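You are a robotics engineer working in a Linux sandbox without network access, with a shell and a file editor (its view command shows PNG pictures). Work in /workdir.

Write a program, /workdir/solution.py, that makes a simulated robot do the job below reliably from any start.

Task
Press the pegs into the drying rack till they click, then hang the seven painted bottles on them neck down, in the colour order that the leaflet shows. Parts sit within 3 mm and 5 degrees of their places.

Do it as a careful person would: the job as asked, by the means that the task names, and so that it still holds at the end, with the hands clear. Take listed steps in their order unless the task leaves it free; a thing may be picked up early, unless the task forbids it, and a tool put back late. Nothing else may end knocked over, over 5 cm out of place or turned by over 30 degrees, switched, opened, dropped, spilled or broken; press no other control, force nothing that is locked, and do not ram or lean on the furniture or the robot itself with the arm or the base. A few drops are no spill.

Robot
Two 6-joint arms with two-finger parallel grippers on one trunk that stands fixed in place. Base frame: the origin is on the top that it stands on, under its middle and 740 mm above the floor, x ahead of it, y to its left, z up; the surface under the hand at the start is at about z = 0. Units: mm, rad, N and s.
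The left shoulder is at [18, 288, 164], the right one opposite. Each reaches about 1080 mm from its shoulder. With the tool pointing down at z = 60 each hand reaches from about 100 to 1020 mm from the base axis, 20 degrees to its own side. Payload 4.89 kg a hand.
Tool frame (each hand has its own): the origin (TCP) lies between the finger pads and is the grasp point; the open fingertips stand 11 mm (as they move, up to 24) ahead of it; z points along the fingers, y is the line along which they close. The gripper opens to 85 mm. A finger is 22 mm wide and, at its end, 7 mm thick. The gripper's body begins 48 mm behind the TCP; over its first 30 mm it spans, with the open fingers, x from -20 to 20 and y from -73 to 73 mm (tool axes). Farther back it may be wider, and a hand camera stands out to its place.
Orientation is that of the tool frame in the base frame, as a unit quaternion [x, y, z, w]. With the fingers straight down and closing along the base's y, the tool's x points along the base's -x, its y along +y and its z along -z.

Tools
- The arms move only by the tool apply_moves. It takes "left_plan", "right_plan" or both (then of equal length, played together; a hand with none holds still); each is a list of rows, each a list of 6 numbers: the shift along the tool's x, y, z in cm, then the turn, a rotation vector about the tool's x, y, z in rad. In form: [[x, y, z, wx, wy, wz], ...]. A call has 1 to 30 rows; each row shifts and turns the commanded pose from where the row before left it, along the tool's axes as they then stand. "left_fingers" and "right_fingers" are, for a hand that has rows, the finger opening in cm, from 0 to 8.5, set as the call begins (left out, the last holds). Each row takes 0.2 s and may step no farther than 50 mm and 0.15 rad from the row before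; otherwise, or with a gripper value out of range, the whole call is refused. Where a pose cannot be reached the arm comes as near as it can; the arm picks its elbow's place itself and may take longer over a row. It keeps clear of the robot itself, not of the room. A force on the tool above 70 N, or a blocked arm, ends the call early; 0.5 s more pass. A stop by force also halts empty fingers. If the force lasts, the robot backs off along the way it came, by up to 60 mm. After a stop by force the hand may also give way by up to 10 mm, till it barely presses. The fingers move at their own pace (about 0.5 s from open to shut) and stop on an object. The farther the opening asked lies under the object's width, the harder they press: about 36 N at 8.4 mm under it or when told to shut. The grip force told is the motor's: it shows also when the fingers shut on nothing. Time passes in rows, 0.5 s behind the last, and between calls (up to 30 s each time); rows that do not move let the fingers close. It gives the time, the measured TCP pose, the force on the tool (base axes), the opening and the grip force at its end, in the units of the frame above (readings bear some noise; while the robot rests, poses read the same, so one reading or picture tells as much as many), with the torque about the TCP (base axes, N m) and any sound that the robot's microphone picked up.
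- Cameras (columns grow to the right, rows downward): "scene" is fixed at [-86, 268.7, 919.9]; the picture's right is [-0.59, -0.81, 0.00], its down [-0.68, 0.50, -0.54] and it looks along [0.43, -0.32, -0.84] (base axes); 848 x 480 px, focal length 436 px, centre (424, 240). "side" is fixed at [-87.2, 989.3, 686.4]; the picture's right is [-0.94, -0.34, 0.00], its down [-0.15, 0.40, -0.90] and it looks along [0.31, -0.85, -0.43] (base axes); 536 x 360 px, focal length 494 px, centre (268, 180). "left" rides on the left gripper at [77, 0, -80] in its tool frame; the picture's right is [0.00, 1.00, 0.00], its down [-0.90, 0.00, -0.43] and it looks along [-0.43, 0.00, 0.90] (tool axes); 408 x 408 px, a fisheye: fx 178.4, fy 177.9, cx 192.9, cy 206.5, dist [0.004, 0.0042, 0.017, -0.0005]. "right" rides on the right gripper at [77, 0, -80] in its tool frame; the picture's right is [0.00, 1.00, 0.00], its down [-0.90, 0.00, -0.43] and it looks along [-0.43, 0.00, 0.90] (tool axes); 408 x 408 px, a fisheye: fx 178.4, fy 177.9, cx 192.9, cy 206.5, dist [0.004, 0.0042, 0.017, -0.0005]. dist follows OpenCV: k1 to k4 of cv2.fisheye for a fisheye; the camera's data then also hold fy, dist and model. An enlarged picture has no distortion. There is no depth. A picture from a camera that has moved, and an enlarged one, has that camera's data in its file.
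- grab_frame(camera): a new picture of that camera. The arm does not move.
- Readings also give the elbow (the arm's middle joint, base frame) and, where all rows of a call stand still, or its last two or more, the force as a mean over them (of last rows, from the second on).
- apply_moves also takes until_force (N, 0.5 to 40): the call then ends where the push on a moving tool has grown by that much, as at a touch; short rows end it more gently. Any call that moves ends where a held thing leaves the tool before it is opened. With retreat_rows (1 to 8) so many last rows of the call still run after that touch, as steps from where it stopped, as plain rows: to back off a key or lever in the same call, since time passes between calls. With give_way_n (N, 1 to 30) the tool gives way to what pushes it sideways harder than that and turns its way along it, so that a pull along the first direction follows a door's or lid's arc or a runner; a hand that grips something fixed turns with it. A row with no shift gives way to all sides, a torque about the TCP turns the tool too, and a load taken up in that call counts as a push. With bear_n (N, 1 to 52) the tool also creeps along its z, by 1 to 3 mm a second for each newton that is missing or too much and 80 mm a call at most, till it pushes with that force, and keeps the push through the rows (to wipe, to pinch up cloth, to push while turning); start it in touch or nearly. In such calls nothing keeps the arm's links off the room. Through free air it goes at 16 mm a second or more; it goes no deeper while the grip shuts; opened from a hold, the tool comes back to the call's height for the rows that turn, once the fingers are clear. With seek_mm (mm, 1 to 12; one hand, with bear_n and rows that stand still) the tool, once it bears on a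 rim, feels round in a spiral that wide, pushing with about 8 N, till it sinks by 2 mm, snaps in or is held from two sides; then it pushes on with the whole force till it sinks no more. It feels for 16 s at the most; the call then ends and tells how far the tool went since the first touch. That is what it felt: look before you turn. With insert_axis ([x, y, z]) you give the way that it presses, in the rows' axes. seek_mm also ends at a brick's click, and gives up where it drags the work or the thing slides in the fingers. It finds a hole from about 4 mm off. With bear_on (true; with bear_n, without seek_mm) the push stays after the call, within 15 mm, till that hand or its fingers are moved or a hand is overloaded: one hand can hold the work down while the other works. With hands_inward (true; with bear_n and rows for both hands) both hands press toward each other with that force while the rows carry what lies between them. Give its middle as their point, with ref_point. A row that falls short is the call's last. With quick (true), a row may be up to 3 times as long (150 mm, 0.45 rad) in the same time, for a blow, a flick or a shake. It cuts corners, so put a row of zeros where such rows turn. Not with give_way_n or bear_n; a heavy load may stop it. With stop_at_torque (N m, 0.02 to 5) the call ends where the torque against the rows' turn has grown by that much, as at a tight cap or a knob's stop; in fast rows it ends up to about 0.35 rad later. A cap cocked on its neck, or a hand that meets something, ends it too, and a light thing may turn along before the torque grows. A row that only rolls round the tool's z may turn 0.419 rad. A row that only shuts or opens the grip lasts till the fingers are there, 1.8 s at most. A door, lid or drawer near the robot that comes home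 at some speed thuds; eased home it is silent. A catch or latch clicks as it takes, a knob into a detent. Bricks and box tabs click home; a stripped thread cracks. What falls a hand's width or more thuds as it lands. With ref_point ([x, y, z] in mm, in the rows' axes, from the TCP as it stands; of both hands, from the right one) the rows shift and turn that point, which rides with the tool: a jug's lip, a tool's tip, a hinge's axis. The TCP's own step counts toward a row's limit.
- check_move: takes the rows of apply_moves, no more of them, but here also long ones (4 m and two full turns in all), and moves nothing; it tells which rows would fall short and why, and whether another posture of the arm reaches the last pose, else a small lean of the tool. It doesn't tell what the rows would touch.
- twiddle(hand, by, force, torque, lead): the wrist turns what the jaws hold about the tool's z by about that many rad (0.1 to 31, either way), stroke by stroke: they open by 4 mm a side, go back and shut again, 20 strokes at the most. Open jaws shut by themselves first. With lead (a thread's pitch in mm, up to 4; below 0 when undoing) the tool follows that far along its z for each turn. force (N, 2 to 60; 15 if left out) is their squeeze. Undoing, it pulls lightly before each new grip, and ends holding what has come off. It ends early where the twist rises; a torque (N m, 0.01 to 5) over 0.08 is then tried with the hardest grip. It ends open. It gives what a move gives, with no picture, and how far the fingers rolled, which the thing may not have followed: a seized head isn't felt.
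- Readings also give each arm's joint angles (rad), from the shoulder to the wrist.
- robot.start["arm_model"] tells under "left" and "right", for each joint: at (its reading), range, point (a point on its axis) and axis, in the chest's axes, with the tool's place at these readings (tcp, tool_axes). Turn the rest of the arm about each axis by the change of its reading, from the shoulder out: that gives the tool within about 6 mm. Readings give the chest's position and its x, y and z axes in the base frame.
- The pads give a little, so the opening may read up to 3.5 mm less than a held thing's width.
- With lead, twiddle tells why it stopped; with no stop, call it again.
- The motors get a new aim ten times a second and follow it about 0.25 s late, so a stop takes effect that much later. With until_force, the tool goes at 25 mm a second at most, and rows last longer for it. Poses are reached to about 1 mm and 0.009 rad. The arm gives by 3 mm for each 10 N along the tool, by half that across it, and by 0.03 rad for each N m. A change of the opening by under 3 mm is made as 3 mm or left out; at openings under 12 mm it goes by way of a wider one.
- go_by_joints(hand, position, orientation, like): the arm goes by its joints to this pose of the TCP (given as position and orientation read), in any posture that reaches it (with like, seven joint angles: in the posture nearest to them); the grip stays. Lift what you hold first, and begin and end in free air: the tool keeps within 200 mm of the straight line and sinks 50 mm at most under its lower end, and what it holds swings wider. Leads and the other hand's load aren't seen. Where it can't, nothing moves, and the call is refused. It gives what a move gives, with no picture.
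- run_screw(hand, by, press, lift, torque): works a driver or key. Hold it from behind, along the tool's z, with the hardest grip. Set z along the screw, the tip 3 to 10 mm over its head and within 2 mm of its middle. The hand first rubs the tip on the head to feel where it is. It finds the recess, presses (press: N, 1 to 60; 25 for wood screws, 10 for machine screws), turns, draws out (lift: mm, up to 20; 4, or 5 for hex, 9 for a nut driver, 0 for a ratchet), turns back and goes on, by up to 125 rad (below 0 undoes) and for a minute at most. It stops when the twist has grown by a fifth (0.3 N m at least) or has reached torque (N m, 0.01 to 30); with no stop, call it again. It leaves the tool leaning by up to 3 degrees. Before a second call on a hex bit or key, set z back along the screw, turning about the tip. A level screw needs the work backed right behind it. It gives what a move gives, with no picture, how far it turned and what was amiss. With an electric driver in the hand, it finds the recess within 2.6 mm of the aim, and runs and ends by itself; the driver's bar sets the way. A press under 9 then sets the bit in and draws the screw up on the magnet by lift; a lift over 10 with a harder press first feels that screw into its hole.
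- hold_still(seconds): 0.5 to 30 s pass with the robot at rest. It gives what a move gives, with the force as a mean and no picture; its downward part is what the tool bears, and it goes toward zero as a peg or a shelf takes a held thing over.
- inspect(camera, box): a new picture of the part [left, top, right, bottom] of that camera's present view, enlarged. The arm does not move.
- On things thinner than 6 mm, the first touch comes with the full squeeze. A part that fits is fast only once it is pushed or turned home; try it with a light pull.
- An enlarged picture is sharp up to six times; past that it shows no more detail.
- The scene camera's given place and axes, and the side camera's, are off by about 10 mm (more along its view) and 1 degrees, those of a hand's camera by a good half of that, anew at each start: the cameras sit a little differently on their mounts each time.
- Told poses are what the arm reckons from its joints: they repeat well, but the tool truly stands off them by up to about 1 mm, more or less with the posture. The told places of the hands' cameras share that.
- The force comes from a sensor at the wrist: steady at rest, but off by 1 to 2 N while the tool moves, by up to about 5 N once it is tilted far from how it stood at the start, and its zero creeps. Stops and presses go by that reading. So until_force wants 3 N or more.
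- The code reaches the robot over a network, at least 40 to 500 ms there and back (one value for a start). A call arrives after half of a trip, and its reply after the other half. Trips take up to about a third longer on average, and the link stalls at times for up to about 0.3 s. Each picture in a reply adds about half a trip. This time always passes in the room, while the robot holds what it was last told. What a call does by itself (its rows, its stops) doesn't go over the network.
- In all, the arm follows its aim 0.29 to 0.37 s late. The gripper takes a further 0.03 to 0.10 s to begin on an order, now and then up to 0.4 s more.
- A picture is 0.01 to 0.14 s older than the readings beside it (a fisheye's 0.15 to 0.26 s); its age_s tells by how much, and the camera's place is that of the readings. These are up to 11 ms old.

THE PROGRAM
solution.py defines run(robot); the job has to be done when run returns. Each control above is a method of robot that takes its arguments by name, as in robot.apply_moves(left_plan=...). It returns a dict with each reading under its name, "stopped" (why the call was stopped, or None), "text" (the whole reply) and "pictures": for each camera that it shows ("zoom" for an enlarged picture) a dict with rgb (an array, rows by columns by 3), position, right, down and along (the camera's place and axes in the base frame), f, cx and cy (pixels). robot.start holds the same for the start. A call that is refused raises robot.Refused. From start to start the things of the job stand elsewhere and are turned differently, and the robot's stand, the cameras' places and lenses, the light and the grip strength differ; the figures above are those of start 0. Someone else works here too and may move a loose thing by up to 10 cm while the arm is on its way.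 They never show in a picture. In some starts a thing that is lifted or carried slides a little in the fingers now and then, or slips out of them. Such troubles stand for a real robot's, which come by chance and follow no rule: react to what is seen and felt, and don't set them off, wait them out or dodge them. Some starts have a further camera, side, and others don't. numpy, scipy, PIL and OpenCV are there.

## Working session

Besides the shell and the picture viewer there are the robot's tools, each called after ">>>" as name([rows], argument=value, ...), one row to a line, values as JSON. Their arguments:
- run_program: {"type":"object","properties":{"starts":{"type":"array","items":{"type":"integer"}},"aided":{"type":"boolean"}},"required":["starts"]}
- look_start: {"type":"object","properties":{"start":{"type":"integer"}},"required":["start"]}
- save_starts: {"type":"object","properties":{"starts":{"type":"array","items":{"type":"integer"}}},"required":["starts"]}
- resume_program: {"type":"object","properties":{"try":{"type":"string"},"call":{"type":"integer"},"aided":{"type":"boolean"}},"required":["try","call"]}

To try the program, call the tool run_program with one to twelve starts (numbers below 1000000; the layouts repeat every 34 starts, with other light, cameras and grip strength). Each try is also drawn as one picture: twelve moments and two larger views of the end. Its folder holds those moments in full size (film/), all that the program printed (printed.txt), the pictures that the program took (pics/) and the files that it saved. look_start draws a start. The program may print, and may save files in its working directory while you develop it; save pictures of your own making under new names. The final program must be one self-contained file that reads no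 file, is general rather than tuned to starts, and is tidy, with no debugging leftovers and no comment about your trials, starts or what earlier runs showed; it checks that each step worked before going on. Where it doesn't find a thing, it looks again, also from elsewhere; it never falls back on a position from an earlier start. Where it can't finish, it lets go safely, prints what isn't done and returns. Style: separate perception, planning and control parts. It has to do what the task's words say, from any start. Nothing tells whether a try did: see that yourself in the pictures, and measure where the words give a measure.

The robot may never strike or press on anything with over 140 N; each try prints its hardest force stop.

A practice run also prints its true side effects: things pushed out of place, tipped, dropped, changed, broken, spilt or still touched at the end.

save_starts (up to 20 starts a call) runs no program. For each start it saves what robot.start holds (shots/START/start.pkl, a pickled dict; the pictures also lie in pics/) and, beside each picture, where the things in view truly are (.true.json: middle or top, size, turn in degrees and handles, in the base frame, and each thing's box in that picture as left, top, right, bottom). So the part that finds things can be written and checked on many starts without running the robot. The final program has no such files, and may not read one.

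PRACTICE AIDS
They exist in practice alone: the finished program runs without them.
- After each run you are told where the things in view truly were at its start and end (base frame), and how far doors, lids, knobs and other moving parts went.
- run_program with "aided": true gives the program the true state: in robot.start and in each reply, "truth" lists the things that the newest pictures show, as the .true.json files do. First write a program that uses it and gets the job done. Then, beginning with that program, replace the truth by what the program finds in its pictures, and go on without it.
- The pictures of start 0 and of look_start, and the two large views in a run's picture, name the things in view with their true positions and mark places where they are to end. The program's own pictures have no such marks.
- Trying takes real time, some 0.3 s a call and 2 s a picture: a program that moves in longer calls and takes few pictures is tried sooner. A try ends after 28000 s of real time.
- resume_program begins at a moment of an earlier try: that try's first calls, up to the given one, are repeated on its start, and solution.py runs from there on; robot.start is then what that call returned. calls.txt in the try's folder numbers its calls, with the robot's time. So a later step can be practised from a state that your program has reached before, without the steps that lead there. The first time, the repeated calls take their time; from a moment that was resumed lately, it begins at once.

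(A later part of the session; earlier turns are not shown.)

```bash
cd /workdir; cat src/c3_outline.py
```

```text
# ======================================================================================
# Perception: laying known outlines on a picture's edges
# ======================================================================================

class Edges:
    """How clear an edge of each direction is at each pixel of a picture, from 0 to 1."""

    DIRECTIONS, FAINT = 12, 0.012

    def __init__(self, rgb):
        red, green, blue = np.moveaxis(np.log(cv2.GaussianBlur(rgb.astype(np.float32), (0, 0), 0.9) + 14), -1, 0)
        tones = np.dstack([(red + green + blue) / 3, 1.5 * (red - green), red + green - 2 * blue])
        self.slopes = np.stack([cv2.Sobel(tones, -1, *way, scale=1 / 8) for way in ((1, 0), (0, 1))], -1)
        dx, dy = self.slopes[..., 0], self.slopes[..., 1]
        cos2, sin2 = (dx * dx - dy * dy).sum(2), 2 * (dx * dy).sum(2)
        energy = cv2.GaussianBlur((dx * dx + dy * dy).sum(2), (0, 0), 3)
        strength, angle = np.hypot(cos2, sin2), np.arctan2(sin2, cos2)
        clarity = np.minimum(strength / (2 * energy + self.FAINT ** 2), 1)
        self.maps = {0: np.array([255 * clarity * np.exp(4 * (np.cos(angle - 2 * np.pi * k / self.DIRECTIONS) - 1))
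                                  for k in range(self.DIRECTIONS)]).astype(np.uint8)}

    def within(self, reach):
        """The clearest edges within about so many pixels."""
        reach = int(np.clip(reach, 0, 16) + 0.4)
        if reach not in self.maps:
            disc = cv2.getStructuringElement(cv2.MORPH_ELLIPSE, (2 * reach + 1,) * 2)
            self.maps[reach] = np.array([cv2.blur(cv2.dilate(one, disc), (reach | 1,) * 2) for one in self.maps[0]])
        return self.maps[reach]

    def at(self, pixels, normals, reach):
        maps = self.within(reach)
        direction = np.rint(np.arctan2(normals[..., 1], normals[..., 0]) / np.pi * self.DIRECTIONS).astype(int)
        x, y = (np.clip(np.rint(pixels[..., k]), 0, maps.shape[2 - k] - 1).astype(int) for k in (0, 1))
        return maps[direction % self.DIRECTIONS, y, x] / 255

    def nearest(self, pixels, normals, reach):
        """How far along each normal the likeliest edge lies, in pixels, and how clear it is."""
        steps = np.arange(-reach - 0.5, reach + 0.6, 0.25)
        along = np.array([-1.5, 0, 1.5])[:, None, None] * (normals[:, ::-1] * [1, -1])
        lines = (pixels + along)[:, :, None] + steps[:, None] * normals[:, None]
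        slope = sum(sample(np.ascontiguousarray(self.slopes[..., k]), lines).mean(0) * normals[:, k, None, None] for k in (0, 1))
        slope = norm(slope)
        peaks = np.pad((slope[:, 1:-1] >= slope[:, :-2]) & (slope[:, 1:-1] >= slope[:, 2:]), ((0, 0), (1, 1)))
        best = (peaks * np.minimum(slope, 6 * self.FAINT) * np.exp(-0.5 * (steps / reach) ** 2)).argmax(1)
        near = np.maximum(slope - 0.8 * slope[np.arange(len(best)), best, None], 0) * (np.abs(steps - steps[best, None]) < 1.3)
        shift = near @ steps / np.maximum(near.sum(1), 1e-9)
        return shift, peaks.any(1) * self.at(pixels + shift[:, None] * normals, normals, 0)


def ring(middle, axis, radius, count):
    """Points on a circle, and its tangents there."""
    first, second = across(axis)
    turns = np.arange(count)[:, None] * 2 * np.pi / count
    outward = np.cos(turns) * first + np.sin(turns) * second
    return middle + radius * outward, np.cross(axis, outward)


def part_outline(part, eye, exposed=None):
    """Points on a part's outline as it is seen from the eye, and the outline's tangents there. The function exposed
    tells which points stand free of what holds the part."""
    shape, axis = part.shape, part.axis
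    up = dot(eye - part.foot, axis)
    toward = eye - part.foot - up * axis
    height = np.arange(3, shape.length - 2, 2.0)
    radius, slope = shape.radius_at(height), (shape.radius_at(height + 2) - shape.radius_at(height - 2)) / 4
    cosine = (radius - slope * (height - up)) / max(norm(toward), 1e-6)
    height, radius, slope, cosine = (values[np.abs(cosine) < 0.95, None] for values in (height, radius, slope, cosine))
    pieces = []
    for side in (-1, 1):
        outward = cosine * unit(toward) + side * np.sqrt(1 - cosine ** 2) * np.cross(axis, unit(toward))
        pieces.append((part.point(height[:, 0]) + radius * outward, unit(outward - slope * axis)))
    for height, radius in shape.profile:
        points, tangents = ring(part.point(height), axis, radius, 48)
        normals = unit(np.cross(tangents, points - eye))
        pieces.append((points, normals * np.sign(dot(normals, points - part.point(height)))[:, None]))
    points, normals = map(np.concatenate, zip(*pieces))
    sight = unit(points - eye)
    depths = np.sinh(np.linspace(-4, 4, 41))[:, None, None] * shape.length / 30
    clear = part_distance(points + 0.15 * normals + depths * sight, part).min(0) > 0
    if exposed:
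        clear &= exposed(points)
    pieces = [(points[clear], np.cross(sight, normals)[clear])]
    if dot(unit(eye - part.end), axis) > 0.35:
        pieces += [ring(part.end, axis, radius, 32) for radius in shape.rims]
    return tuple(map(np.concatenate, zip(*pieces)))


def part_balls(parts):
    """Balls (x, y, z, radius) that fill these parts."""
    return np.reshape([(*part.point(height), part.shape.radius_at(height)) for part in parts
                       for height in np.arange(0.7 * part.shape.radius, part.shape.length - 4, 0.6 * part.shape.radius + 2)], (-1, 4))


class Trace:
    """An outline in one view: evenly spread points of it that can be seen, with their tangents."""

    def __init__(self, view, points, tangents, screens):
        pixels = view.project(points)
        spacing = max(4.0, np.ptp(pixels, axis=0).max() / 45)
        turn = np.arctan2(*(view.project(points + 0.1 * tangents) - pixels).T) % np.pi
        even = np.unique(np.c_[pixels // spacing, turn // 0.8], axis=0, return_index=True)[1]
        seen = even[view.holds(pixels[even], 4) & ~hidden(view.eye, points[even], np.r_[view.balls, screens])]
        self.view, self.points, self.tangents, self.share = view, points[seen], tangents[seen], len(seen) / len(even)
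        self.scale = view.scale(points.mean(0))

    def lines(self, poses):
        """Pixels and normals of the outline when it is moved by each of the poses."""
        turns = np.swapaxes(poses[..., :3, :3], -1, -2)
        points = self.points @ turns + poses[..., None, :3, 3]
        pixels = self.view.project(points)
        return pixels, unit(self.view.project(points + 0.1 * self.tangents @ turns) - pixels)[..., ::-1] * [1, -1]

    def clarity(self, poses, reach):
        """How clear an edge each point has within so many mm."""
        pixels, normals = self.lines(poses)
        return self.view.edges.at(pixels, normals, reach * self.scale) * self.view.holds(pixels)


@dataclass
class Fit:
    """The move that lays an outline best on the edges, the edges' mean clarity along it, and in how many views' worth
    of pictures it can be seen."""

    move: np.ndarray
    clarity: float = 0.0
    seen: float = 0.0


def fit_outline(views, outline, frame, spread, screens=NO_BALLS, tries=1500):
    """Find the move of a thing that lays its outline on the edges of these views.

    outline(move, eye) gives its points and tangents. Spread tells how far it may be shifted along and turned about each
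    axis of the frame, as standard deviations. Screens are balls that may hide it."""
    spread, random = np.asarray(spread, float), np.random.default_rng(0)
    free = np.flatnonzero(spread)

    def moves(vectors):
        full = np.zeros(vectors.shape[:-1] + (6,))
        full[..., free] = vectors * spread[free]
        return frame @ pose_from_vector(full) @ np.linalg.inv(frame)

    def traced(vector):
        traces = [Trace(view, *outline(moves(vector), view.eye), screens) for view in views]
        return [trace for trace in traces if trace.share > 0.2], np.linalg.inv(moves(vector))

    def clarity(vectors, reach, weights=None):
        each = np.concatenate([trace.clarity(moves(vectors) @ back, reach) for trace in traces], -1)
        return np.average(each, -1, weights)

    def shifts(vector):
        return np.concatenate([dot(trace.lines(moves(vector) @ back)[0] - pixels, normals)
                               for trace, (pixels, normals) in zip(traces, lines)])

    vector = np.zeros(len(free))
    traces, back = traced(vector)
    if not traces:
        return Fit(np.eye(4))
    lines = [trace.lines(np.eye(4)) for trace in traces]
    scales = np.concatenate([np.full(len(trace.points), trace.scale) for trace in traces])
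    slopes = np.array([shifts(0.01 * step) / 0.01 / scales for step in np.eye(len(free))]).T
    # The search starts wide on blurred edges and narrows, most in those directions in which the outline moves most.
    # Points that are alone in telling some direction, such as those at a peg's tip, count more.
    stiffness = slopes.T @ slopes / len(slopes)
    leverage = dot(slopes @ np.linalg.inv(stiffness + 0.03 * np.eye(len(free))), slopes)
    reach, finest = 0.45 * np.sqrt(np.trace(stiffness) / len(free)), 1.2 / np.median(scales)
    vectors = random.normal(size=(tries, len(free))) * random.uniform(0.3, 1.6, (tries, 1))
    while True:
        worth = clarity(vectors, max(reach, finest), leverage + leverage.mean() / 2) - 0.004 * dot(vectors, vectors)
        best = vectors[np.argsort(-worth)[:tries // 30]]
        if reach < 0.7 * finest:
            break
        scatter = np.linalg.cholesky(np.linalg.inv(4 * np.eye(len(free)) + stiffness / (0.6 * reach) ** 2))
        vectors, reach = np.r_[best, np.repeat(best, 14, 0) + random.normal(size=(14 * len(best), len(free))) @ scatter.T], reach * 0.55
    vector = best[0]
    for reach in (4, 2.5, 2):
        traces, back = traced(vector)
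        if not traces:
            return Fit(np.eye(4))
        lines = [trace.lines(np.eye(4)) for trace in traces]
        wanted, weight = map(np.concatenate, zip(*[trace.view.edges.nearest(*line, reach) for trace, line in zip(traces, lines)]))
        slopes, step = np.array([shifts(vector + 0.01 * step) / 0.01 for step in np.eye(len(free))]).T, np.zeros(len(free))
        for _ in range(6):
            trust = 0.25 * weight / (1 + ((slopes @ step - wanted) / (0.3 * reach)) ** 2)
            step = np.linalg.solve(slopes.T * trust @ slopes + np.eye(len(free)), slopes.T @ (trust * wanted) - vector)
        vector = vector + step
    return Fit(moves(vector), clarity(vector, finest), sum(trace.share for trace in traces))


def fit_part(views, part, frame, spread, others=(), exposed=None, tries=1500):
    """The part where its outline lies best on the edges, and the fit."""
    fit = fit_outline(views, lambda move, eye: part_outline(part.moved(move), eye, exposed), frame, spread,
                      part_balls([other for other in others if other is not part]), tries)
    return part.moved(fit.move), fit
```

```bash
cd /workdir; cat src/c4_find.py
```

```text
# ======================================================================================
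# Perception: finding the parts and reading the leaflet
# ======================================================================================

TABLE_X, TABLE_Y = (-40.0, 680.0), (-780.0, 680.0)


def level_grid(step, height):
    return np.stack(np.meshgrid(np.arange(*TABLE_X, step), np.arange(*TABLE_Y, step), [height], indexing="ij"), -1)[:, :, 0]


def sweep(views, places, outline, reach):
    """For each place, the mean clarity of the edges within so many mm of an outline that is set there.
    outline(places, eye) gives points and tangents, as arrays of places by points."""
    total, weight = np.zeros((2,) + places.shape[:-1])
    for view in views:
        shown = view.shows(places)
        if shown.any():
            points, tangents = outline(places[shown], view.eye)
            pixels = view.project(points)
            ahead, scale = view.project(points + tangents) - pixels, np.median(view.scale(places[shown]))
            counts = view.holds(pixels) * np.clip(4 * norm(ahead) / scale - 0.6, 0, 1)
            total[shown] += (counts * view.edges.at(pixels, ahead[..., ::-1] * [1, -1], reach * scale)).mean(-1)
            weight[shown] += counts.mean(-1)
    return total / (weight + 0.3)


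def peg_sides(axis, heights):
    """The outline, for a sweep, of a peg's two sides at these distances along its axis."""

    def outline(places, eye):
        points = places[:, None] + np.multiply.outer(heights, axis)
        aside = LONG_PEG.radius * unit(np.cross(axis, eye - points))
        return np.concatenate([points - aside, points + aside], 1), axis

    return outline


def best_apart(places, worth, least, spacing, count):
    """The indices of the best places that are worth at least so much and lie that far apart."""
    left, chosen = np.flatnonzero(worth >= least), []
    while len(left) and len(chosen) < count:
        chosen.append(left[np.argmax(worth[left])])
        left = left[norm(places[left] - places[chosen[-1]]) > spacing]
    return chosen


def views_of(views, points, count=5):
    """The views that show most of these points, one from each standpoint."""
    chosen = []
    shares = [view.shows(points).mean() - norm(view.project(points.mean(0)) / view.size - 0.5) / 100 for view in views]
    for index in np.argsort(shares)[::-1]:
        if shares[index] > 0.3 and all(norm(views[index].eye - view.eye) > 5 for view in chosen):
            chosen.append(views[index])
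    return chosen[:count]


def colour_at(views, points, screens=NO_BALLS):
    """The name of the paint at these points, or "" if too few of them can be seen."""
    tones = [view.tones(sample(view.rgb, view.project(points[view.shows(points, screens)]))) for view in views]
    red, green, blue = np.concatenate(tones + [np.zeros((0, 3))]).T
    if len(red) < len(points) / 3:
        return ""
    pink, azure = np.mean((red + blue - 2 * green > 0.17) & (red > green + 0.08)), np.mean((blue > red + 0.1) & (green > red + 0.08))
    if max(pink, azure) > 0.25:
        return "pink" if pink > azure else "blue"
    return "white" if np.median(green) > np.log(100) else "black"


def paint_of(views, bottle, others):
    """A bottle's colour, taken mostly from its shoulder, where it has no label."""
    ring_points = [ring(bottle.point(height), bottle.axis, 0.6 * bottle.shape.radius_at(height), 8)[0]
                   for height in bottle.shape.length * np.array([0.12, 0.3, 0.5, 0.58, 0.64, 0.7, 0.76])]
    return colour_at(views, np.concatenate(ring_points), part_balls([other for other in others if other is not bottle]))


def level_frame(part):
    """An upright frame at a part's middle; its x runs along a part that lies."""
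    return pose_of(part.middle, part.axis if part.lying else X, Z)


def refit(views, part, shift, others=(), rise=0.7, lean=0.004, tries=1500):
    """Fit a resting part that may be off by about so much sideways, in height and, if it stands, in lean."""
    turns = [0, rise / 100, shift / 45] if part.lying else [lean, lean, 0]
    floor = HOLDER_TOP if part.shape in PEGS and not part.lying else -np.inf
    return fit_part(views_of(views, part.point(np.linspace(0.3, 1, 5) * part.shape.length)), part, level_frame(part),
                    [shift, shift, rise, *turns], others, lambda points: points[:, 2] > floor, tries)


def fit_load(views, part, tool):
    """Fit a held part as it is thought to lie in the fingers or, where that is clearly better, as slid along its axis,
    or as shifted and swung between the pads."""
    pads, best = place(tool, 6 * Z), None
    frame = pose_of(pads, np.cross(tool[:3, 1], part.axis), part.axis)

    def exposed(points):
        return norm(points - pads) > (21 if part.shape in PEGS else 0)

    for shift, slide, swing, gain in ((1.0, 0.8, 0.008, 0), (1.0, 5, 0.008, 0.02), (4, 4, 0.06, 0.08), (8, 8, 0.35, 0.1)):
        seen, fit = fit_part(views, part, frame, [shift, 0.6, slide, 0.005, swing, 0.005], (), exposed, int(450 * (shift + 1)))
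        if best is None or fit.clarity > best[1].clarity + gain:
            best = seen, fit
        if best[1].clarity > 0.8:
            break
    return best


def overlap(one, two):
    return part_distance(one.point(np.linspace(0.15, 0.85, 8) * one.shape.length), two).min() < 0.5 * one.shape.radius


def clearest(fitted, known, least):
    """Of these (part, fit) pairs, the parts that are clearly seen and lie neither in a clearer one nor in a known one."""
    kept = []
    for part, fit in sorted(fitted, key=lambda pair: -pair[1].clarity):
        if fit.clarity > least and fit.seen > 0.7 and not any(overlap(part, other) for other in [*known, *kept]):
            kept.append(part)
    return kept


def wooden(views, points):
    """Whether each point has the colour of wood in most of the views that show it."""
    votes = np.zeros(points.shape[:-1])
    for view in views:
        shown = view.shows(points)
        red, _, blue = view.tones(sample(view.rgb, view.project(points[shown]))).T
        votes[shown] += np.where(red - blue > 0.2, 1, -1)
    return votes > 0


def peg_clarity(views, feet, heights, reach=1.5):
    """How clear the sides of upright pegs with these feet are, at these heights above the feet."""
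    return sweep(views, feet + heights.mean() * Z, peg_sides(Z, heights - heights.mean()), reach)


def find_holder(views, room):
    """The floors of the holder's row of slots, found by the pegs that stand in them, or None."""
    step, heights = 2.0, np.arange(43, 133, 12)
    grid = level_grid(step, HOLDER_FLOOR)
    likely, worth = (room.distance(grid + 88 * Z) > 12) & wooden(views, grid + 88 * Z), np.zeros(grid.shape[:2], np.float32)
    worth[likely] = peg_clarity(views, grid[likely], heights, 1.2)
    places, slots = grid.reshape(-1, 3), np.arange(len(HOLES)) * HOLDER_PITCH
    peaks = places[best_apart(places, worth.ravel(), 0.2, 14, 25)]
    if not len(peaks):
        return None
    ways = heading(np.arange(0, np.pi, 0.008))[:, None, None]
    rows = (peaks[:, None, None, None] + (slots - slots[:, None])[..., None] * ways).reshape(-1, len(slots), 3)
    row = rows[np.argmax(sample(worth, (rows - grid[0, 0])[..., [1, 0]] / step).mean(1))]
    moves = pose_from_vector(np.random.default_rng(0).normal(size=(400, 6)) * [1.2, 1.2, 0, 0, 0, 0.008])
    rows = np.array([row.mean(0) + place(move, row - row.mean(0)) for move in moves])
    return rows[np.argsort(peg_clarity(views, rows, heights, 0.5).mean(1))[-15:]].mean(0)


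def standing_pegs(views, feet):
    """The pegs that are seen to stand on these feet, the clearest first."""
    lower, upper = peg_clarity(views, feet, np.arange(43, 133, 12)), peg_clarity(views, feet, np.arange(142, 163, 2))
    return [Part(LONG_PEG if upper[i] > 0.48 else SHORT_PEG, feet[i], Z) for i in np.argsort(-lower) if lower[i] > 0.42]


def fallen_pegs(views, shapes, rack, room):
    """Pegs of these shapes that lie about on the table, the board or the rack, the clearest first."""
    places = level_grid(4, BOARD_TOP).reshape(-1, 3)
    places[box_distance(places, rack, RACK_SIZE / 2 + [0, 0, 50]) < 0, 2] = RACK_SIZE[2] + LONG_PEG.radius
    places = places[(room.distance(places) > 2) & wooden(views, places)]
    axes = heading(np.arange(18) * np.pi / 18)
    worth = np.array([sweep(views, places, peg_sides(axis, np.arange(-40, 41, 20)), 2) for axis in axes])
    fitted = []
    for i, shape in itertools.product(best_apart(places, worth.max(0), 0.4, 45, 14), shapes):
        axis = axes[worth[:, i].argmax()]
        peg = Part(shape, places[i] - shape.length / 2 * axis, axis)
        near = views_of(views, peg.point(np.linspace(0, shape.length, 5)))
        peg = fit_part(near, peg, level_frame(peg), [25, 2, 6, 0, 0.06, 0.08], room.parts, tries=2500)[0]
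        fitted.append(refit(views, peg, 2, room.parts, rise=3, tries=500))
    return clearest([(peg, fit) for peg, fit in fitted if wooden(views, peg.middle[None])[0]], room.parts, 0.55)


def thickness(views, points):
    """How many mm each point lies within painted things, in the view in which that is least."""
    least = np.full(points.shape[:-1], np.inf)
    for view in views:
        shown = view.shows(points)
        if shown.any():
            depth = sample(view.paint_depth(), view.project(points[shown])) / view.scale(points[shown])
            least[shown] = np.minimum(least[shown], depth)
    return np.where(np.isfinite(least), least, 0)


def is_gone(views, bottle, others=()):
    """Whether these views show bare table where the bottle's body should be."""
    points = bottle.point(np.array([0.25, 0.35, 0.45]) * bottle.shape.length)
    screens = part_balls([other for other in others if other is not bottle]) + [0, 0, 0, 4]
    views = [view for view in views if view.shows(points, screens).all()]
    return bool(views) and thickness(views, points).max() < 0


def bottle_guesses(views, room):
    """Bottles, standing and lying, that would fill the painted things in these views."""
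    step, level = 4.0, BOARD_TOP / 2
    grid = level_grid(step, 26.0)
    plane = np.minimum(thickness(views, grid), replace(room, floor=-100).distance(grid) + 5).astype(np.float32)
    seeds = grid[(plane > 8) & (plane < 33) & (plane > ndimage.maximum_filter(plane, 5) - 4)]
    guesses = []
    for shape in BOTTLES if len(seeds) else ():
        heights = np.linspace(-0.08, 1.08, 12) * shape.length
        wanted = -part_distance(np.multiply.outer(heights, Z), Part(shape, 0 * Z, Z))

        def worth(found):
            return -np.nanmean(np.clip(wanted - found, 0, 15) + 0.4 * np.clip(found - wanted, 0, 10), -1)

        feet = seeds * [1, 1, 0] + level * Z
        worths = worth(np.where(heights > 15, thickness(views, feet[:, None] + heights[:, None] * Z), np.nan))
        guesses += [Part(shape, feet[i], Z) for i in best_apart(feet, worths, -6, 30, 16)]
        axes = np.repeat(heading(np.arange(36) * np.pi / 18), len(seeds), 0)
        feet = np.tile(feet, (36, 1)) + shape.radius * Z - 0.3 * shape.length * axes
        points = feet[:, None] + heights[:, None] * axes[:, None]
        worths = worth(sample(plane, (points - grid[0, 0])[..., [1, 0]] / step))
        guesses += [Part(shape, feet[i], axes[i]) for i in best_apart(np.c_[points[:, 0], points[:, -1]], worths, -3.5, 60, 12)]
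    return guesses


def settle(views, part, others):
    """Fit a part anew as resting right on the table or on the board, unless it clearly rests on something else."""
    axis = unit(part.axis * [1, 1, 0]) if part.lying else Z
    fitted = [refit(views, replace(part, foot=np.r_[part.foot[:2], level + part.shape.radius * part.lying], axis=axis), 2,
                    others, rise=0.3, tries=300) for level in (0.0, BOARD_TOP)]
    best, free = max(fitted, key=lambda pair: pair[1].clarity), refit(views, part, 2, others, rise=4, tries=600)
    return free if free[1].clarity > best[1].clarity + 0.1 else best


def find_bottles(views, room):
    """The loose bottles, with their colours, that lie or stand where the room is free; the clearest first."""
    fitted = [refit(views, guess, 5, room.parts, rise=4, tries=600) for guess in bottle_guesses(views, room)]
    likely = clearest(fitted, room.parts, 0.4)
    fitted = [settle(views, part, room.parts + [other for other in likely if other is not part]) for part in likely]
    found = clearest(fitted, room.parts, 0.6)
    return [replace(part, colour=paint_of(views, part, room.parts + found)) for part in found]


def plan_outline(plan):
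    """Points and tangents of the leaflet's plan of the rack: its frame, and a disc for each bottle."""
    pieces = [ring(hole, Z, shape.radius, 12) for hole, shape in zip(HOLES, BOTTLE_FOR)]
    for side, (way, out, half, length) in itertools.product((-1, 1), ((X, Y, 150, 55), (Y, X, 70, 135))):
        points = side * half * out + np.arange(-length, length + 1, 22.5)[:, None] * way
        pieces.append((points, np.tile(way, (len(points), 1))))
    points, tangents = map(np.concatenate, zip(*pieces))
    return place(plan, PLAN_SCALE * points), tangents @ plan[:3, :3].T


def find_plan(views, screens=NO_BALLS):
    """The pose of the leaflet's plan of the rack, with its axes as those of the rack that it shows, or None."""
    up = np.sin(LEAFLET_LEAN) * X + np.cos(LEAFLET_LEAN) * Z
    places = level_grid(4, PLAN_UP * up[2]).reshape(-1, 3)
    places = places[places[:, 0] > 350]
    points, tangents = plan_outline(pose_of(0 * Z, up, np.cross(up, Y)))
    worth = sweep(views, places, lambda places, eye: (places[:, None] + points[::2], tangents[::2]), 2.5)
    found = []
    for spot in places[best_apart(places, worth, 0.3, 20, 3)]:
        plan = pose_of(spot, up, np.cross(up, Y))
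        fit = fit_outline(views_of(views, place(plan, PLAN_SCALE * HOLES)), lambda move, eye: plan_outline(move @ plan),
                          pose_of(spot, X, Z), [4, 4, 1, 0, 0.005, 0.06], screens)
        found.append((fit.clarity, fit.move @ plan))
    clarity, plan = max(found, key=lambda pair: pair[0], default=(0, None))
    return plan if clarity > 0.55 else None


def read_plan(views, plan, screens):
    """The colour of each disc of the plan; "" where it is not seen."""
    return [colour_at(views, place(plan, PLAN_SCALE * np.concatenate([ring(hole, Z, radius, 8)[0] for radius in (4, 11)])), screens)
            for hole in HOLES]
```

```bash
cd /workdir; cat src/d1_plan.py
```

```text
# ======================================================================================
# Planning: the arms' kinematics and bulk, the room, and ways through it
# ======================================================================================

class Arm:
    """Kinematics of one arm. A joint vector holds its six moving joints; arrays of them work too. Pans is the range
    that its first joint is kept to, and failed lists the postures in which a step has not worked."""

    MOVING = [0, 1, 3, 4, 5, 6]

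    def __init__(self, model, chest):
        points, axes = np.array(model["point"]), np.array(model["axis"])
        self.base = points[0] + chest
        self.sense = np.sign(axes[0][2])
        self.limits = np.array(model["range"])[self.MOVING]
        inward = self.sense * axes[1]
        self.offsets = (points[[1, 3, 5]] - points[0]) @ inward
        self.pans, self.failed = tuple(self.limits[0]), []
        self.upper = norm(np.cross(points[3] - points[1], inward))
        self.fore = norm(np.cross(points[4] - points[3], inward))
        self.wrist = abs(dot(points[6] - points[5], axes[5]))
        self.hand = abs(dot(model["tcp"] - points[5], axes[6]))

    def skeleton(self, q):
        """The shoulder's axis, the elbow and wrist in the arm's plane, the wrist link's way, and the tool's pose."""
        q = np.asarray(q, float)
        ahead = heading(self.sense * q[..., 0])
        inward = self.sense * np.cross(Z, ahead)

        def leaning(angle):
            return np.sin(angle)[..., None] * ahead + np.cos(angle)[..., None] * Z

        pitch = q[..., 1] + q[..., 2] - q[..., 3]
        elbow = self.base + self.upper * leaning(q[..., 1])
        wrist = elbow + self.fore * leaning(q[..., 1] + q[..., 2])
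        link = leaning(pitch + np.pi / 2)
        z = -leaning(pitch) * np.sin(q[..., 4:5]) + inward * np.cos(q[..., 4:5])
        x = -link * np.cos(q[..., 5:6]) - self.sense * np.cross(z, link) * np.sin(q[..., 5:6])
        tcp = wrist + self.offsets[2] * inward + self.wrist * link + self.hand * z
        return inward, elbow, wrist, link, pose_of(tcp, x, z)

    def pose(self, q):
        return self.skeleton(q)[-1]

    def joints(self, pose):
        """The elbow-up joint angles for a pose of the tool, with NaN where it is out of reach."""
        x, z = pose[..., :3, 0], pose[..., :3, 2]
        centre = pose[..., :3, 3] - self.hand * z - self.base
        with np.errstate(invalid="ignore"):
            pan = np.arctan2(centre[..., 1], centre[..., 0])
            pan = pan - self.sense * np.arcsin(self.offsets[2] / norm(centre[..., :2]))
            ahead = heading(pan)
            bend = np.arccos(np.clip(self.sense * dot(z, np.cross(Z, ahead)), -1, 1))
            pitch = np.arctan2(-dot(z, ahead), -z[..., 2])
            link = np.cos(pitch)[..., None] * ahead - np.sin(pitch)[..., None] * Z
            wrist = centre - self.wrist * link
            out, up = dot(wrist, ahead), wrist[..., 2]
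            elbow = np.arccos((out ** 2 + up ** 2 - self.upper ** 2 - self.fore ** 2) / (2 * self.upper * self.fore))
            lift = np.arctan2(out, up) - np.arctan2(self.fore * np.sin(elbow), self.upper + self.fore * np.cos(elbow))
            roll = np.arctan2(-self.sense * dot(x, np.cross(z, link)), -dot(x, link))
            q = np.stack([self.sense * pan, lift, elbow, lift + elbow - pitch, bend, roll], -1)
            middle = self.limits.mean(1)
            return (q - middle + np.pi) % (2 * np.pi) - np.pi + middle

    def ease(self, q):
        """How far (rad, roughly) a posture is from joint limits and singular postures; below 0 it is of no use."""
        q = np.asarray(q, float)
        out = (self.upper * np.sin(q[..., 1]) + self.fore * np.sin(q[..., 1] + q[..., 2])
               + self.wrist * np.cos(q[..., 1] + q[..., 2] - q[..., 3]))
        limits = np.minimum(q - self.limits[:, 0], self.limits[:, 1] - q).min(-1) - 0.06
        worst = np.min([limits, q[..., 2] - 0.3, q[..., 4] - 0.3, np.pi - 0.3 - q[..., 4], (out - 90) / 150], 0)
        return np.where((q[..., 0] >= self.pans[0]) & (q[..., 0] <= self.pans[1]), np.nan_to_num(worst, nan=-1.0), -1.0)


MOUNT, UPPER, FORE, WRIST, BODY, FINGER, LOAD = range(7)


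def fingertip_reach(gap):
    """How far the fingertips stand ahead of the TCP at that opening."""
    return min(24.0, np.sqrt(57.2 ** 2 - (gap / 2 - 4.5) ** 2) - 32)


def hand_balls(gap, load=None):
    """Balls (x, y, z, radius, group) in the tool's frame that stand for the gripper and what it holds."""
    tip, half = fingertip_reach(gap), gap / 2
    balls = [(0, 0, z, 42, BODY) for z in (-125, -155, -185, -215, -245, -268)]
    balls += [(84, 0, -102, 21, BODY), (55, 0, -117, 11, BODY), (-42, 0, -99, 21, BODY), (-42, 0, -116, 21, BODY)]
    for side in (-1, 1):
        balls += [(0, side * 11, -68, 21, BODY), (0, side * 22, -88, 25, BODY)]
        knuckle, heel = np.array([half + 20, tip - 56]), np.array([54 + gap / 9, -64 - gap / 4])
        for share in (0, 0.5, 1):
            y, z = knuckle + share * (heel - knuckle)
            balls += [(x, side * y, z, 13, BODY) for x in (-8, 8)]
        balls += [(x, side * (half + 7), tip - 47, 9, BODY) for x in (-7, 7)]
        balls += [(x, side * (half + 3.5), tip - 3.5, 3.6, FINGER) for x in (-7.5, 0, 7.5)]
        balls += [(x, side * (half + 6.5), tip - back, 6.6, FINGER) for x in (-5, 5) for back in (12, 22, 32)]
    if load is not None:
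        for height in np.linspace(6, load.shape.length - 6, 9):
            balls.append((*load.point(height), max(load.shape.radius_at(height) + 1, 8), LOAD))
    return np.array(balls, float)


class Bulk:
    """One arm with its hand as a set of balls."""

    FOOT = 4

    def __init__(self, arm, gap, load=None):
        self.arm, self.gap, self.hand = arm, gap, hand_balls(gap, load)
        shoulder, elbow, wrist = arm.offsets
        # Each row: share of the upper arm, of the forearm, mm inward, along the wrist link, up, ahead, radius, group.
        links = [(0, 0, 0, 0, up, 0, radius, MOUNT) for up, radius in ((-150, 78), (-100, 63), (-50, 63), (5, 66))]
        links += [(0, 0, inward, 0, 0, 0, 62, MOUNT) for inward in np.linspace(50, shoulder + 12, 5)]
        links += [(0, 0, inward, 0, -28, ahead, 44, MOUNT) for inward in shoulder + np.array([-70, -35, -5, 25])
                  for ahead in (-32, 32)]
        links += [(share, 0, shoulder, 0, 0, 0, 58 if share < 0.2 else 51, UPPER) for share in np.linspace(0.1, 0.9, 9)]
        links += [(1, 0, inward, 0, 0, 0, 65, UPPER) for inward in np.linspace(elbow + 15, shoulder + 15, 4)]
        links += [(1, share, elbow, 0, 0, 0, 56 if share < 0.2 else 44, FORE) for share in np.linspace(0.1, 0.9, 9)]
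        links += [(1, 1, inward, 0, 0, 0, 46, FORE) for inward in np.linspace(elbow - 20, wrist - 45, 4)]
        links += [(1, 1, wrist, along, 0, 0, 46, WRIST) for along in (-22, 15, 52)]
        self.links = np.array(links, float)
        self.radius = np.r_[self.links[:, 6], self.hand[:, 3]]
        self.group = np.r_[self.links[:, 7], self.hand[:, 4]].astype(int)

    def centres(self, q):
        """The balls' middles, as an array of postures by balls by 3."""
        inward, elbow, wrist, link, pose = self.arm.skeleton(np.atleast_2d(q))
        ways = np.stack([elbow - self.arm.base, wrist - elbow, inward, link, np.broadcast_to(Z, link.shape),
                         self.arm.sense * np.cross(inward, Z)], 1)
        hand = self.hand[:, :3] @ pose[:, :3, :3].transpose(0, 2, 1) + pose[:, None, :3, 3]
        return np.concatenate([self.arm.base + self.links[:, :6] @ ways, hand], 1)

    def balls(self, q):
        """The balls (x, y, z, radius, group) in one posture."""
        return np.c_[self.centres(q)[0], self.radius, self.group]

    def gap_to(self, q, balls):
        """How near the moving part of the arm comes to these balls in that posture."""
        return ball_gaps(self.centres(q)[0, self.FOOT:], self.radius[self.FOOT:], balls[:, :3], balls[:, 3]).min()


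def ball_gaps(centres, radius, others, other_radius):
    """For each ball of the first set, the gap to the nearest ball of the second."""
    squares = dot(centres, centres)[..., None] + dot(others, others)[..., None, :]
    squares = squares - 2 * centres @ np.swapaxes(others, -1, -2)
    return (np.sqrt(np.maximum(squares, 0)) - other_radius).min(-1) - radius


def corner_distance(excess):
    """Signed distance to a box-like solid, from how far a point lies beyond each pair of its faces."""
    return norm(np.maximum(excess, 0)) + np.minimum(excess.max(-1), 0)


def box_distance(points, pose, half):
    return corner_distance(np.abs((points - pose[:3, 3]) @ pose[:3, :3]) - half)


def part_distance(points, part):
    offset = points - part.foot
    height = offset @ part.axis
    aside = np.sqrt(np.maximum(dot(offset, offset) - height ** 2, 0)) - part.shape.radius_at(height)
    return corner_distance(np.stack([aside, np.abs(height - part.shape.length / 2) - part.shape.length / 2], -1))


TRUNK = np.array([(0, 0, 25, 55), (0, 0, 75, 50), (25, 0, 100, 36), (-60, 0, 105, 52)]
                 + [(62, y, 100, 20) for y in (-15, 0, 15)]
                 + [(-0.31 * up, 0, 110 + up, min(30 + up / 20, 42)) for up in range(0, 800, 35)], float)
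CLUTTER_TOP, BOTTLE_TOP = 105.0, 150.0


@dataclass
class Room:
    """What an arm has to keep off besides the table: parts, boxes (pose, half size) and the other arm's balls.
    Caution is a further margin from the robot itself."""

    parts: list
    boxes: list
    other: np.ndarray = None
    floor: float = 0.0
    caution: float = 0.0

    def without(self, *parts):
        return replace(self, parts=[part for part in self.parts if part not in parts])

    def distance(self, points):
        distance = points[..., 2] - self.floor
        for pose, half in self.boxes:
            distance = np.minimum(distance, box_distance(points, pose, half))
        for part in self.parts:
            near = norm(points - part.middle) < 200
            distance[near] = np.minimum(distance[near], part_distance(points[near], part))
        return distance


# The room that each group of balls is to have around it: in passing, and on the straight last stretch to a part.
PASSING = np.array([3.0, 25, 25, 25, 22, 22, 20])
WORKING = np.array([2.0, 12, 12, 12, 4, 0.5, -1e3])


def ball_slack(bulk, centres, room, margins, target=None):
    """How many mm each ball has to spare beyond its margin; below 0 it is too near to something.

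    The target is a part that the fingers may touch, but not the rest of the hand."""
    radius, group = bulk.radius, bulk.group
    spare = room.distance(centres) - radius - margins[group]
    spare[:, group == MOUNT] = 1e3
    shoulder = np.flatnonzero(group == MOUNT)[Bulk.FOOT:]
    spare[:, shoulder] = Room(room.parts, []).distance(centres[:, shoulder]) - radius[shoulder] - margins[MOUNT]

    def limit(chosen, gaps):
        spare[:, chosen] = np.minimum(spare[:, chosen], gaps)

    def keep_apart(chosen, others, other_radius):
        limit(chosen, ball_gaps(centres[:, chosen], radius[chosen], others, other_radius) - room.caution)

    high = (group > UPPER) & (group < BODY) if margins is WORKING else group > UPPER
    limit(high, centres[:, high, 2] - radius[high] - (CLUTTER_TOP if margins is WORKING else BOTTLE_TOP))
    if target is not None:
        body = group == BODY
        limit(body, part_distance(centres[:, body], target) - radius[body] + 1)
    inner, fore, outer = group <= UPPER, group == FORE, (group >= WRIST) & (margins[group] > 0)
    keep_apart(outer, centres[:, inner], radius[inner] + 26)
    keep_apart((group >= BODY) & (radius < 40), centres[:, fore], radius[fore] + 10)
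    keep_apart((group > MOUNT) & (margins[group] > 0), TRUNK[:, :3], TRUNK[:, 3] + 12)
    keep_apart(outer, centres[0, :Bulk.FOOT] * [1, -1, 1], radius[:Bulk.FOOT] + 42)
    if room.other is not None:
        of_links = room.other[:, 4] < BODY
        keep_apart((group > MOUNT) & (group < BODY), room.other[:, :3], room.other[:, 3] + 42)
        keep_apart((group >= BODY) & (margins[group] > 0), room.other[:, :3],
                   room.other[:, 3] + np.where(of_links, 42, margins[BODY] + 2))
    return spare


def slack(bulk, q, room, margins, target=None):
    """For each posture, the least that any ball has to spare; a posture of no use gets far less than 0."""
    q = np.atleast_2d(q)
    usable = bulk.arm.ease(q) >= 0
    spare = np.full(len(q), -1e3)
    if usable.any():
        spare[usable] = ball_slack(bulk, bulk.centres(q[usable]), room, margins, target).min(1)
    return spare


def free_pans(bulk, q, parts):
    """How far an arm may pan each way from this posture before its low shoulder comes too near to a part."""
    shoulder, ends = np.flatnonzero(bulk.group == MOUNT)[Bulk.FOOT:], []
    for limit in bulk.arm.limits[0]:
        postures = np.tile(q, (150, 1))
        postures[:, 0] = np.linspace(q[0], limit, 150)
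        gaps = (Room(parts, []).distance(bulk.centres(postures)[:, shoulder]) - bulk.radius[shoulder]).min(1)
        blocked = np.r_[gaps[1:] < min(PASSING[MOUNT], gaps[0] - 0.2), True]
        ends.append(postures[np.argmax(blocked), 0] + 0.005 * np.sign(limit))
    return tuple(ends)


def in_shoulders_way(part, arms):
    """Whether a part stands where an arm's low shoulder swings."""
    return not part.lying and any(norm((part.middle - arm.base)[:2]) < 240 for arm in arms.values())


JOINT_REACH = np.array([700.0, 700, 550, 380, 330, 130])


def travel(a, b):
    """Roughly how far, in mm, the hand moves between two postures."""
    return norm((np.asarray(b) - a) * JOINT_REACH)


def find_way(bulk, start, goal, room, singular_too=False):
    """Postures from start to goal such that the straight joint moves between them are free, or None."""
    arm, random = bulk.arm, np.random.default_rng(0)
    end_centres = bulk.centres([start, goal])
    end_lack = np.minimum(ball_slack(bulk, end_centres, room, PASSING) - 1, 0)
    least_ease = -np.inf if singular_too else min(arm.ease(start), arm.ease(goal), 0) - 0.01

    def free(a, b):
        q = np.linspace(a, b, int(travel(a, b) / 25) + 2)
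        if arm.ease(q).min() < least_ease:
            return False
        for offset in range(min(3, len(q))):
            centres = bulk.centres(q[offset::3])
            # A ball that is tight for room at an end of the way may stay so while it is near that end.
            nearness = np.clip(2 - norm(centres[:, None] - end_centres) / 70, 0, 1)
            if (ball_slack(bulk, centres, room, PASSING) < (end_lack * nearness).min(1)).any():
                return False
        return True

    def shortened(way):
        for _ in range(2):
            dense = np.concatenate([np.linspace(a, b, 4)[:-1] for a, b in zip(way, way[1:])] + [way[-1:]])
            way, at = [dense[0]], 0
            while at < len(dense) - 1:
                at = next(i for i in range(len(dense) - 1, at, -1) if i == at + 1 or free(dense[at], dense[i]))
                way.append(dense[at])
            way = way[::-1]
        return way

    def rising(q):
        ways = [[np.array(q)]]
        for above in arm.joints(np.array([shifted(arm.pose(q), up * Z) for up in (60, 120, 180)])):
            if arm.ease(above) < 0 or not free(ways[-1][-1], above):
                break
            ways.append(ways[-1] + [above])
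        return ways

    if free(start, goal):
        return [start, goal]
    trees = rising(start), rising(goal)
    for attempt in range(500):
        grown, other = trees[attempt % 2], trees[1 - attempt % 2]
        sample = start + random.random() * (goal - start) + random.normal(0, 0.25 + attempt / 500, 6)
        sample = np.clip(sample, arm.limits[:, 0] + 0.1, arm.limits[:, 1] - 0.1)
        branch = min(grown, key=lambda way: travel(way[-1], sample))
        sample = branch[-1] + (sample - branch[-1]) * min(1, 400 / travel(branch[-1], sample))
        if free(branch[-1], sample):
            grown.append(branch + [sample])
            meeting = min(other, key=lambda way: travel(way[-1], sample))
            if free(sample, meeting[-1]):
                way = grown[-1] + meeting[::-1]
                return shortened(way[::-1] if attempt % 2 else way)
    return None


def parking_postures(roll):
    """Postures with the hand high up and pointing down, in which an arm may wait. The last one turns the shoulder away
    from the table."""
    ahead = [(pan, -0.3, elbow) for pan in (-0.9, -0.5, -0.2, 0.05, 0.5, 1.0) for elbow in (1.65, 1.2)]
    return np.array([(pan, lift, elbow, lift + elbow, np.pi / 2, roll) for pan, lift, elbow in ahead + [(1.5, -0.6, 1.5)]])


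def sight_poses(mount, target, distances, leans, bearings=8, rolls=12):
    """Tool poses whose camera has the target a little above its picture's middle, clear of the fingers.

    A lean is the angle between the line of sight and straight down."""
    sights = np.array([(distance, lean, bearing, roll) for distance in distances for lean in leans
                       for bearing in np.arange(bearings if lean else 1) * 2 * np.pi / bearings
                       for roll in np.arange(rolls) * 2 * np.pi / rolls])
    distance, lean, bearing, roll = sights.T
    line = np.sin(lean)[:, None] * heading(bearing) - np.cos(lean)[:, None] * Z
    cameras = pose_of(target - distance[:, None] * line, heading(roll), line)
    return cameras @ pose_from_vector([0, 0, 0, -0.2, 0, 0]) @ np.linalg.inv(mount), line
```

```bash
cd /workdir; cat src/d2_grips.py src/d3_choice.py
```

```text
# ======================================================================================
# Planning: grips, and how the hands get at a part and pass it on
# ======================================================================================

@dataclass(frozen=True)
class Grip:
    """A way to hold a part: the part in the tool's frame, the height at which the pads meet it, and a cost."""

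    load: Part
    height: float
    cost: float

    @property
    def width(self):
        return 2 * self.load.shape.radius_at(self.height)


def grips(shape, height, depth, tilts, cost=0.0):
    """Grips with that height of the part so far ahead of the TCP. A tilt is the angle from the tool's z to the
    part's axis; each further one costs more."""
    made = []
    for rank, tilt in enumerate(np.radians(tilts)):
        for side in (1, -1)[:2 if abs(np.sin(tilt)) > 0.01 else 1]:
            axis = np.array([side * np.sin(tilt), 0, np.cos(tilt)])
            made.append(Grip(Part(shape, depth * Z - height * axis, axis), height, cost + 250 * rank))
    return made


def end_grips(shape):
    """Grips at the top of a peg or the neck of a bottle."""
    if shape in PEGS:
        return grips(shape, shape.length - 22, 2, (180, 165, 150, 135))
    return grips(shape, shape.length - 9, 12 if shape is MINI else 8, (180, 165, 150, 135))


def slanting_grips(shape):
    """Grips at a bottle's base that serve, at a pinch, both to pick it up where it lies and to hang it."""
    return grips(shape, 16, 8, (50,), 900)


def side_grips(shape):
    """Grips for a part that lies; most leave the end free by which it is mounted."""
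    if shape in PEGS:
        return grips(shape, 45, 19.5, (90,))
    return (grips(shape, 0.46 * shape.length, 7, (110, 90, 130, 78))
            + grips(shape, shape.length - 10, 12, (110, 90, 130), 400) + grips(shape, shape.length - 10, 19, (90,), 900)
            + slanting_grips(shape))


def mounting_grips(shape):
    """Grips with which a part is put into the rack or on its peg."""
    return end_grips(shape) if shape in PEGS else grips(shape, 16, 5, (0, 15, 30)) + slanting_grips(shape)


def picking_grips(part):
    if part.lying:
        return side_grips(part.shape)
    return end_grips(part.shape) if part.axis[2] > 0 else mounting_grips(part.shape)


def holding_poses(load, foot, axis, count):
    """Tool poses, spread around the axis, that have the load there. The first one closes level. Takes arrays too."""
    level = np.cross(Z, axis)
    level = unit(np.where(norm(level)[..., None] < 0.05, Y - axis[..., 1:2] * axis, level))
    turns = (np.arange(count) * 2 * np.pi / count).reshape((count,) + (1,) * np.ndim(axis))
    frames = pose_of(foot, np.cos(turns) * level + np.sin(turns) * np.cross(axis, level), axis)
    return frames @ np.linalg.inv(pose_of(load.foot, Y, load.axis))


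def nearest_holding_pose(pose, load, part):
    """The tool pose that has the load where the part is, turned as little as can be from the given pose."""
    turn = Rotation.align_vectors(part.axis, pose[:3, :3] @ load.axis)[0].as_matrix() @ pose[:3, :3]
    return pose_of(part.foot - turn @ load.foot, turn[:, 0], turn[:, 2])


def backed_off(pose, distance):
    return shifted(pose, -distance * pose[..., :3, 2])


def slack_along(bulk, stops, room, target=None):
    """The slack of straight moves, given as an array of stops by moves of tool poses, and the postures at the stops."""
    q = bulk.arm.joints(np.array(stops))
    spare = np.where((bulk.arm.ease(q) >= 0).all(0) & (np.abs(np.diff(q, axis=0)) < 0.6).all((0, 2)), 1e3, -1e3)
    for postures in q:
        free = spare >= 0
        spare[free] = np.minimum(spare[free], slack(bulk, postures[free], room, WORKING, target))
    return spare, q


def strain(arm, q):
    """A cost for nearness to joint limits, to singular postures and to those that have failed."""
    return 1500 * np.maximum(0.35 - arm.ease(q), 0) + sum(1500 * np.exp(-(travel(q, bad) / 130) ** 2) for bad in arm.failed)


@dataclass
class Reach:
    """How a hand gets at a place: its pose there, the lift that takes the part away, and the arm's postures when
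    backed off empty and when raised laden."""

    hand: str
    grip: Grip
    opening: float
    pose: np.ndarray
    lift: np.ndarray
    clear: np.ndarray
    raised: np.ndarray
    cost: float


BACK_OFF, CARRY_HEIGHT = 75.0, 220.0


def lift_for(part, arm, room):
    """The move that lifts a part to the carrying height. For one that lies close to the trunk or to the arm's own foot
    it slants away from there, where there is room."""
    lift = (CARRY_HEIGHT - min(part.foot[2], part.end[2])) * Z
    away = min(part.middle * [1, 1, 0], (part.middle - arm.base) * [1, 1, 0], key=norm)
    slanted = lift + 0.25 * lift[2] * unit(away)
    swept = part.point(np.linspace(0, part.shape.length, 6)) + np.linspace(0.2, 1, 9)[:, None, None] * slanted
    return slanted if part.lying and norm(away) < 190 and room.distance(swept).min() > part.shape.radius + 4 else lift


def reaches(hand, arm, part, choices, plays, room):
    """The free reaches for a part with these grips. A play tells how far each finger stands off the part; the
    first one that has room is used."""
    found, lift = [], lift_for(part, arm, room)
    if part.lying:
        room = replace(room, floor=min(part.foot[2], part.end[2]) - part.shape.radius)
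    for grip in choices:
        poses = holding_poses(grip.load, part.foot, part.axis, 36 if part.lying else 24)
        poses = poses[(poses[:, 2, 2] < -0.5) & (np.abs(poses[:, 2, 1]) < 0.55)]
        spare, up = slack_along(Bulk(arm, grip.width, grip.load),
                                [shifted(poses, share * lift) for share in (0, 0.15, 0.4, 0.7, 1)], room)
        poses, up = poses[spare >= 0], up[:, spare >= 0]
        for rank, (one, two) in enumerate(plays):
            aside = shifted(poses, poses[:, :3, 1] * (one - two) / 2)
            opening = grip.width + one + two
            spare, back = slack_along(Bulk(arm, opening), [backed_off(aside, share * BACK_OFF) for share in (0, 0.2, 0.5, 1)],
                                      room, part)
            cost = (grip.cost + 120 * rank + 45 * np.maximum(8 - spare, 0) + strain(arm, np.r_[up, back]).max(0)
                    + 900 * np.abs(poses[:, 2, 1]) * part.lying)
            found += [Reach(hand, grip, opening, aside[i], lift, back[-1, i], up[-1, i], cost[i])
                      for i in np.flatnonzero(spare >= 0)]
            poses, up = poses[spare < 3], up[:, spare < 3]
    return found


def plays_for(part):
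    """How far the two fingers may stand off a loose part as they come, the best first."""
    if part.shape in PEGS:
        return (9, 9), (5, 5)
    return ((15, 15), (9, 9), (5, 5)) + (((7, 1), (1, 7)) if part.lying else ())


MOUNTING_PLAYS = ((4, 4),)
PASSING_PLAY = 9.0


PRESS_HOVER = 30.0


def press_postures(arm, peg, roll, room):
    """Costs and postures from which the shut fingertips come straight down on a peg; roll is the tool's present x."""
    turns = np.arctan2(roll[1], roll[0]) + np.arange(12) * np.pi / 6
    for lean in (0.0, 0.15):
        downs = np.array([np.sin(lean) * heading(turn) - np.cos(lean) * Z for turn in turns[::2 if lean else 12]])
        poses = backed_off(pose_of(peg.end, heading(turns)[:, None], downs).reshape(-1, 4, 4), fingertip_reach(0))
        spare, q = slack_along(Bulk(arm, 0), [backed_off(poses, PRESS_HOVER), backed_off(poses, -15)], room)
        if (spare >= 0).any():
            return [(5000 * lean + strain(arm, q[0, i]), q[0, i]) for i in np.flatnonzero(spare >= 0)]
    return []


@dataclass
class Meeting:
    """Postures for passing a part on: the giver's and the taker's, each at the part and backed off from it."""

    giving: np.ndarray
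    leaving: np.ndarray
    taking: np.ndarray
    clear: np.ndarray


def sphere_points(count):
    index = np.arange(count) + 0.5
    height = 1 - 2 * index / count
    return heading(2.39996 * index) * np.sqrt(1 - height ** 2)[:, None] + height[:, None] * Z


def meetings(giver, load, taker, grip, near, room):
    """Yields meetings of two hands, the handiest first. Giver and taker are their bulks; near holds a posture for
    each that it comes from or goes on to."""
    middles = np.array(list(itertools.product((300, 380, 460), (-240, -120, 0, 120, 240), (330, 400, 480))), float)
    middles, axes = (a.reshape(-1, 3) for a in np.broadcast_arrays(middles[:, None], sphere_points(90)))
    feet = middles - axes * load.shape.length / 2
    costs, poses = [], []
    for bulk, held, posture in zip((giver, taker), (load, grip.load), near):
        poses.append(holding_poses(held, feet, axes, 12))
        q = bulk.arm.joints(poses[-1])
        high = backed_off(poses[-1], bulk.arm.hand + 40)[..., 2, 3] > 200
        cost = 0.5 * travel(posture, q) + 2 * strain(bulk.arm, q) + 0.7 * middles[:, 2]
        costs.append(np.where(high & (bulk.arm.ease(q) > 0.05), cost, np.inf))
    total, emptied = costs[0].min(0) + costs[1].min(0), Bulk(giver.arm, giver.gap + PASSING_PLAY)
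    for index in np.argsort(total)[:min(150, np.isfinite(total).sum())]:
        part = Part(load.shape, feet[index], axes[index])
        ways = np.array([[backed_off(one[:, index], share * BACK_OFF) for share in (0, 0.5, 1)] for one in poses])
        giving, taking = giver.arm.joints(ways[0]), taker.arm.joints(ways[1])
        free = [np.isfinite(cost[:, index]) & np.all([slack(bulk, stop, room, PASSING) >= 0 for stop in q[::2]], 0)
                for cost, bulk, q in zip(costs, (giver, taker), (giving, taking))]
        for i in sorted(np.flatnonzero(free[0]), key=lambda i: costs[0][i, index])[:4 if free[1].any() else 0]:
            spare, _ = slack_along(taker, ways[1], replace(room, other=emptied.balls(giving[0, i])), part)
            cost = np.where(free[1] & (spare >= 0), costs[1][:, index] + 40 * np.maximum(8 - spare, 0), np.inf)
            k = np.argmin(cost)
            if np.isfinite(cost[k]):
                beside = replace(room, other=taker.balls(taking[0, k]))
                if slack_along(emptied, ways[0][:, [i]], beside)[0][0] >= 0:
                    yield Meeting(giving[0, i], giving[-1, i], taking[0, k], taking[-1, k])
                    break


@dataclass
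class Errand:
    """How a loose part gets to its place in the rack: the reach that takes it and the one that mounts it."""

    part: Part
    pick: Reach
    mount: Reach


def choose_errand(goal, parts, arms, postures, room, caution):
    """The handiest errand that brings one of these parts to the goal, or None. The caution holds for picking it up."""

    def options(part, choices, plays, room):
        best = {}
        for hand in HANDS:
            for reach in reaches(hand, arms[hand], part, choices, plays, room.without(part)):
                reach.cost += 0.15 * travel(postures[hand], reach.clear)
                best[hand, reach.grip] = min(reach, best.get((hand, reach.grip), reach), key=lambda one: one.cost)
        return best.values()

    mounts, errands, hopeless = options(goal, mounting_grips(goal.shape), MOUNTING_PLAYS, room), [], set()
    for part in parts if mounts else []:
        picks = options(part, picking_grips(part), plays_for(part), replace(room, caution=caution))
        for pick, mount in itertools.product(picks, mounts):
            direct = np.allclose(pick.grip.load.foot, mount.grip.load.foot)
            if direct == (pick.hand == mount.hand) and (direct or abs(pick.grip.height - mount.grip.height) > 25):
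                errands.append(Errand(part, pick, mount))
    for errand in sorted(errands, key=lambda one: (not in_shoulders_way(one.part, arms), one.pick.cost + one.mount.cost)):
        pick, mount = errand.pick, errand.mount
        if pick.hand == mount.hand:
            return errand
        kind = (pick.hand, *pick.grip.load.foot.round(), *mount.grip.load.foot.round())
        if kind not in hopeless:
            giver = Bulk(arms[pick.hand], pick.grip.width, pick.grip.load)
            taker = Bulk(arms[mount.hand], mount.grip.width + 2 * PASSING_PLAY)
            if next(meetings(giver, pick.grip.load, taker, mount.grip, (pick.raised, mount.raised), room), None):
                return errand
            hopeless.add(kind)
    return None
```

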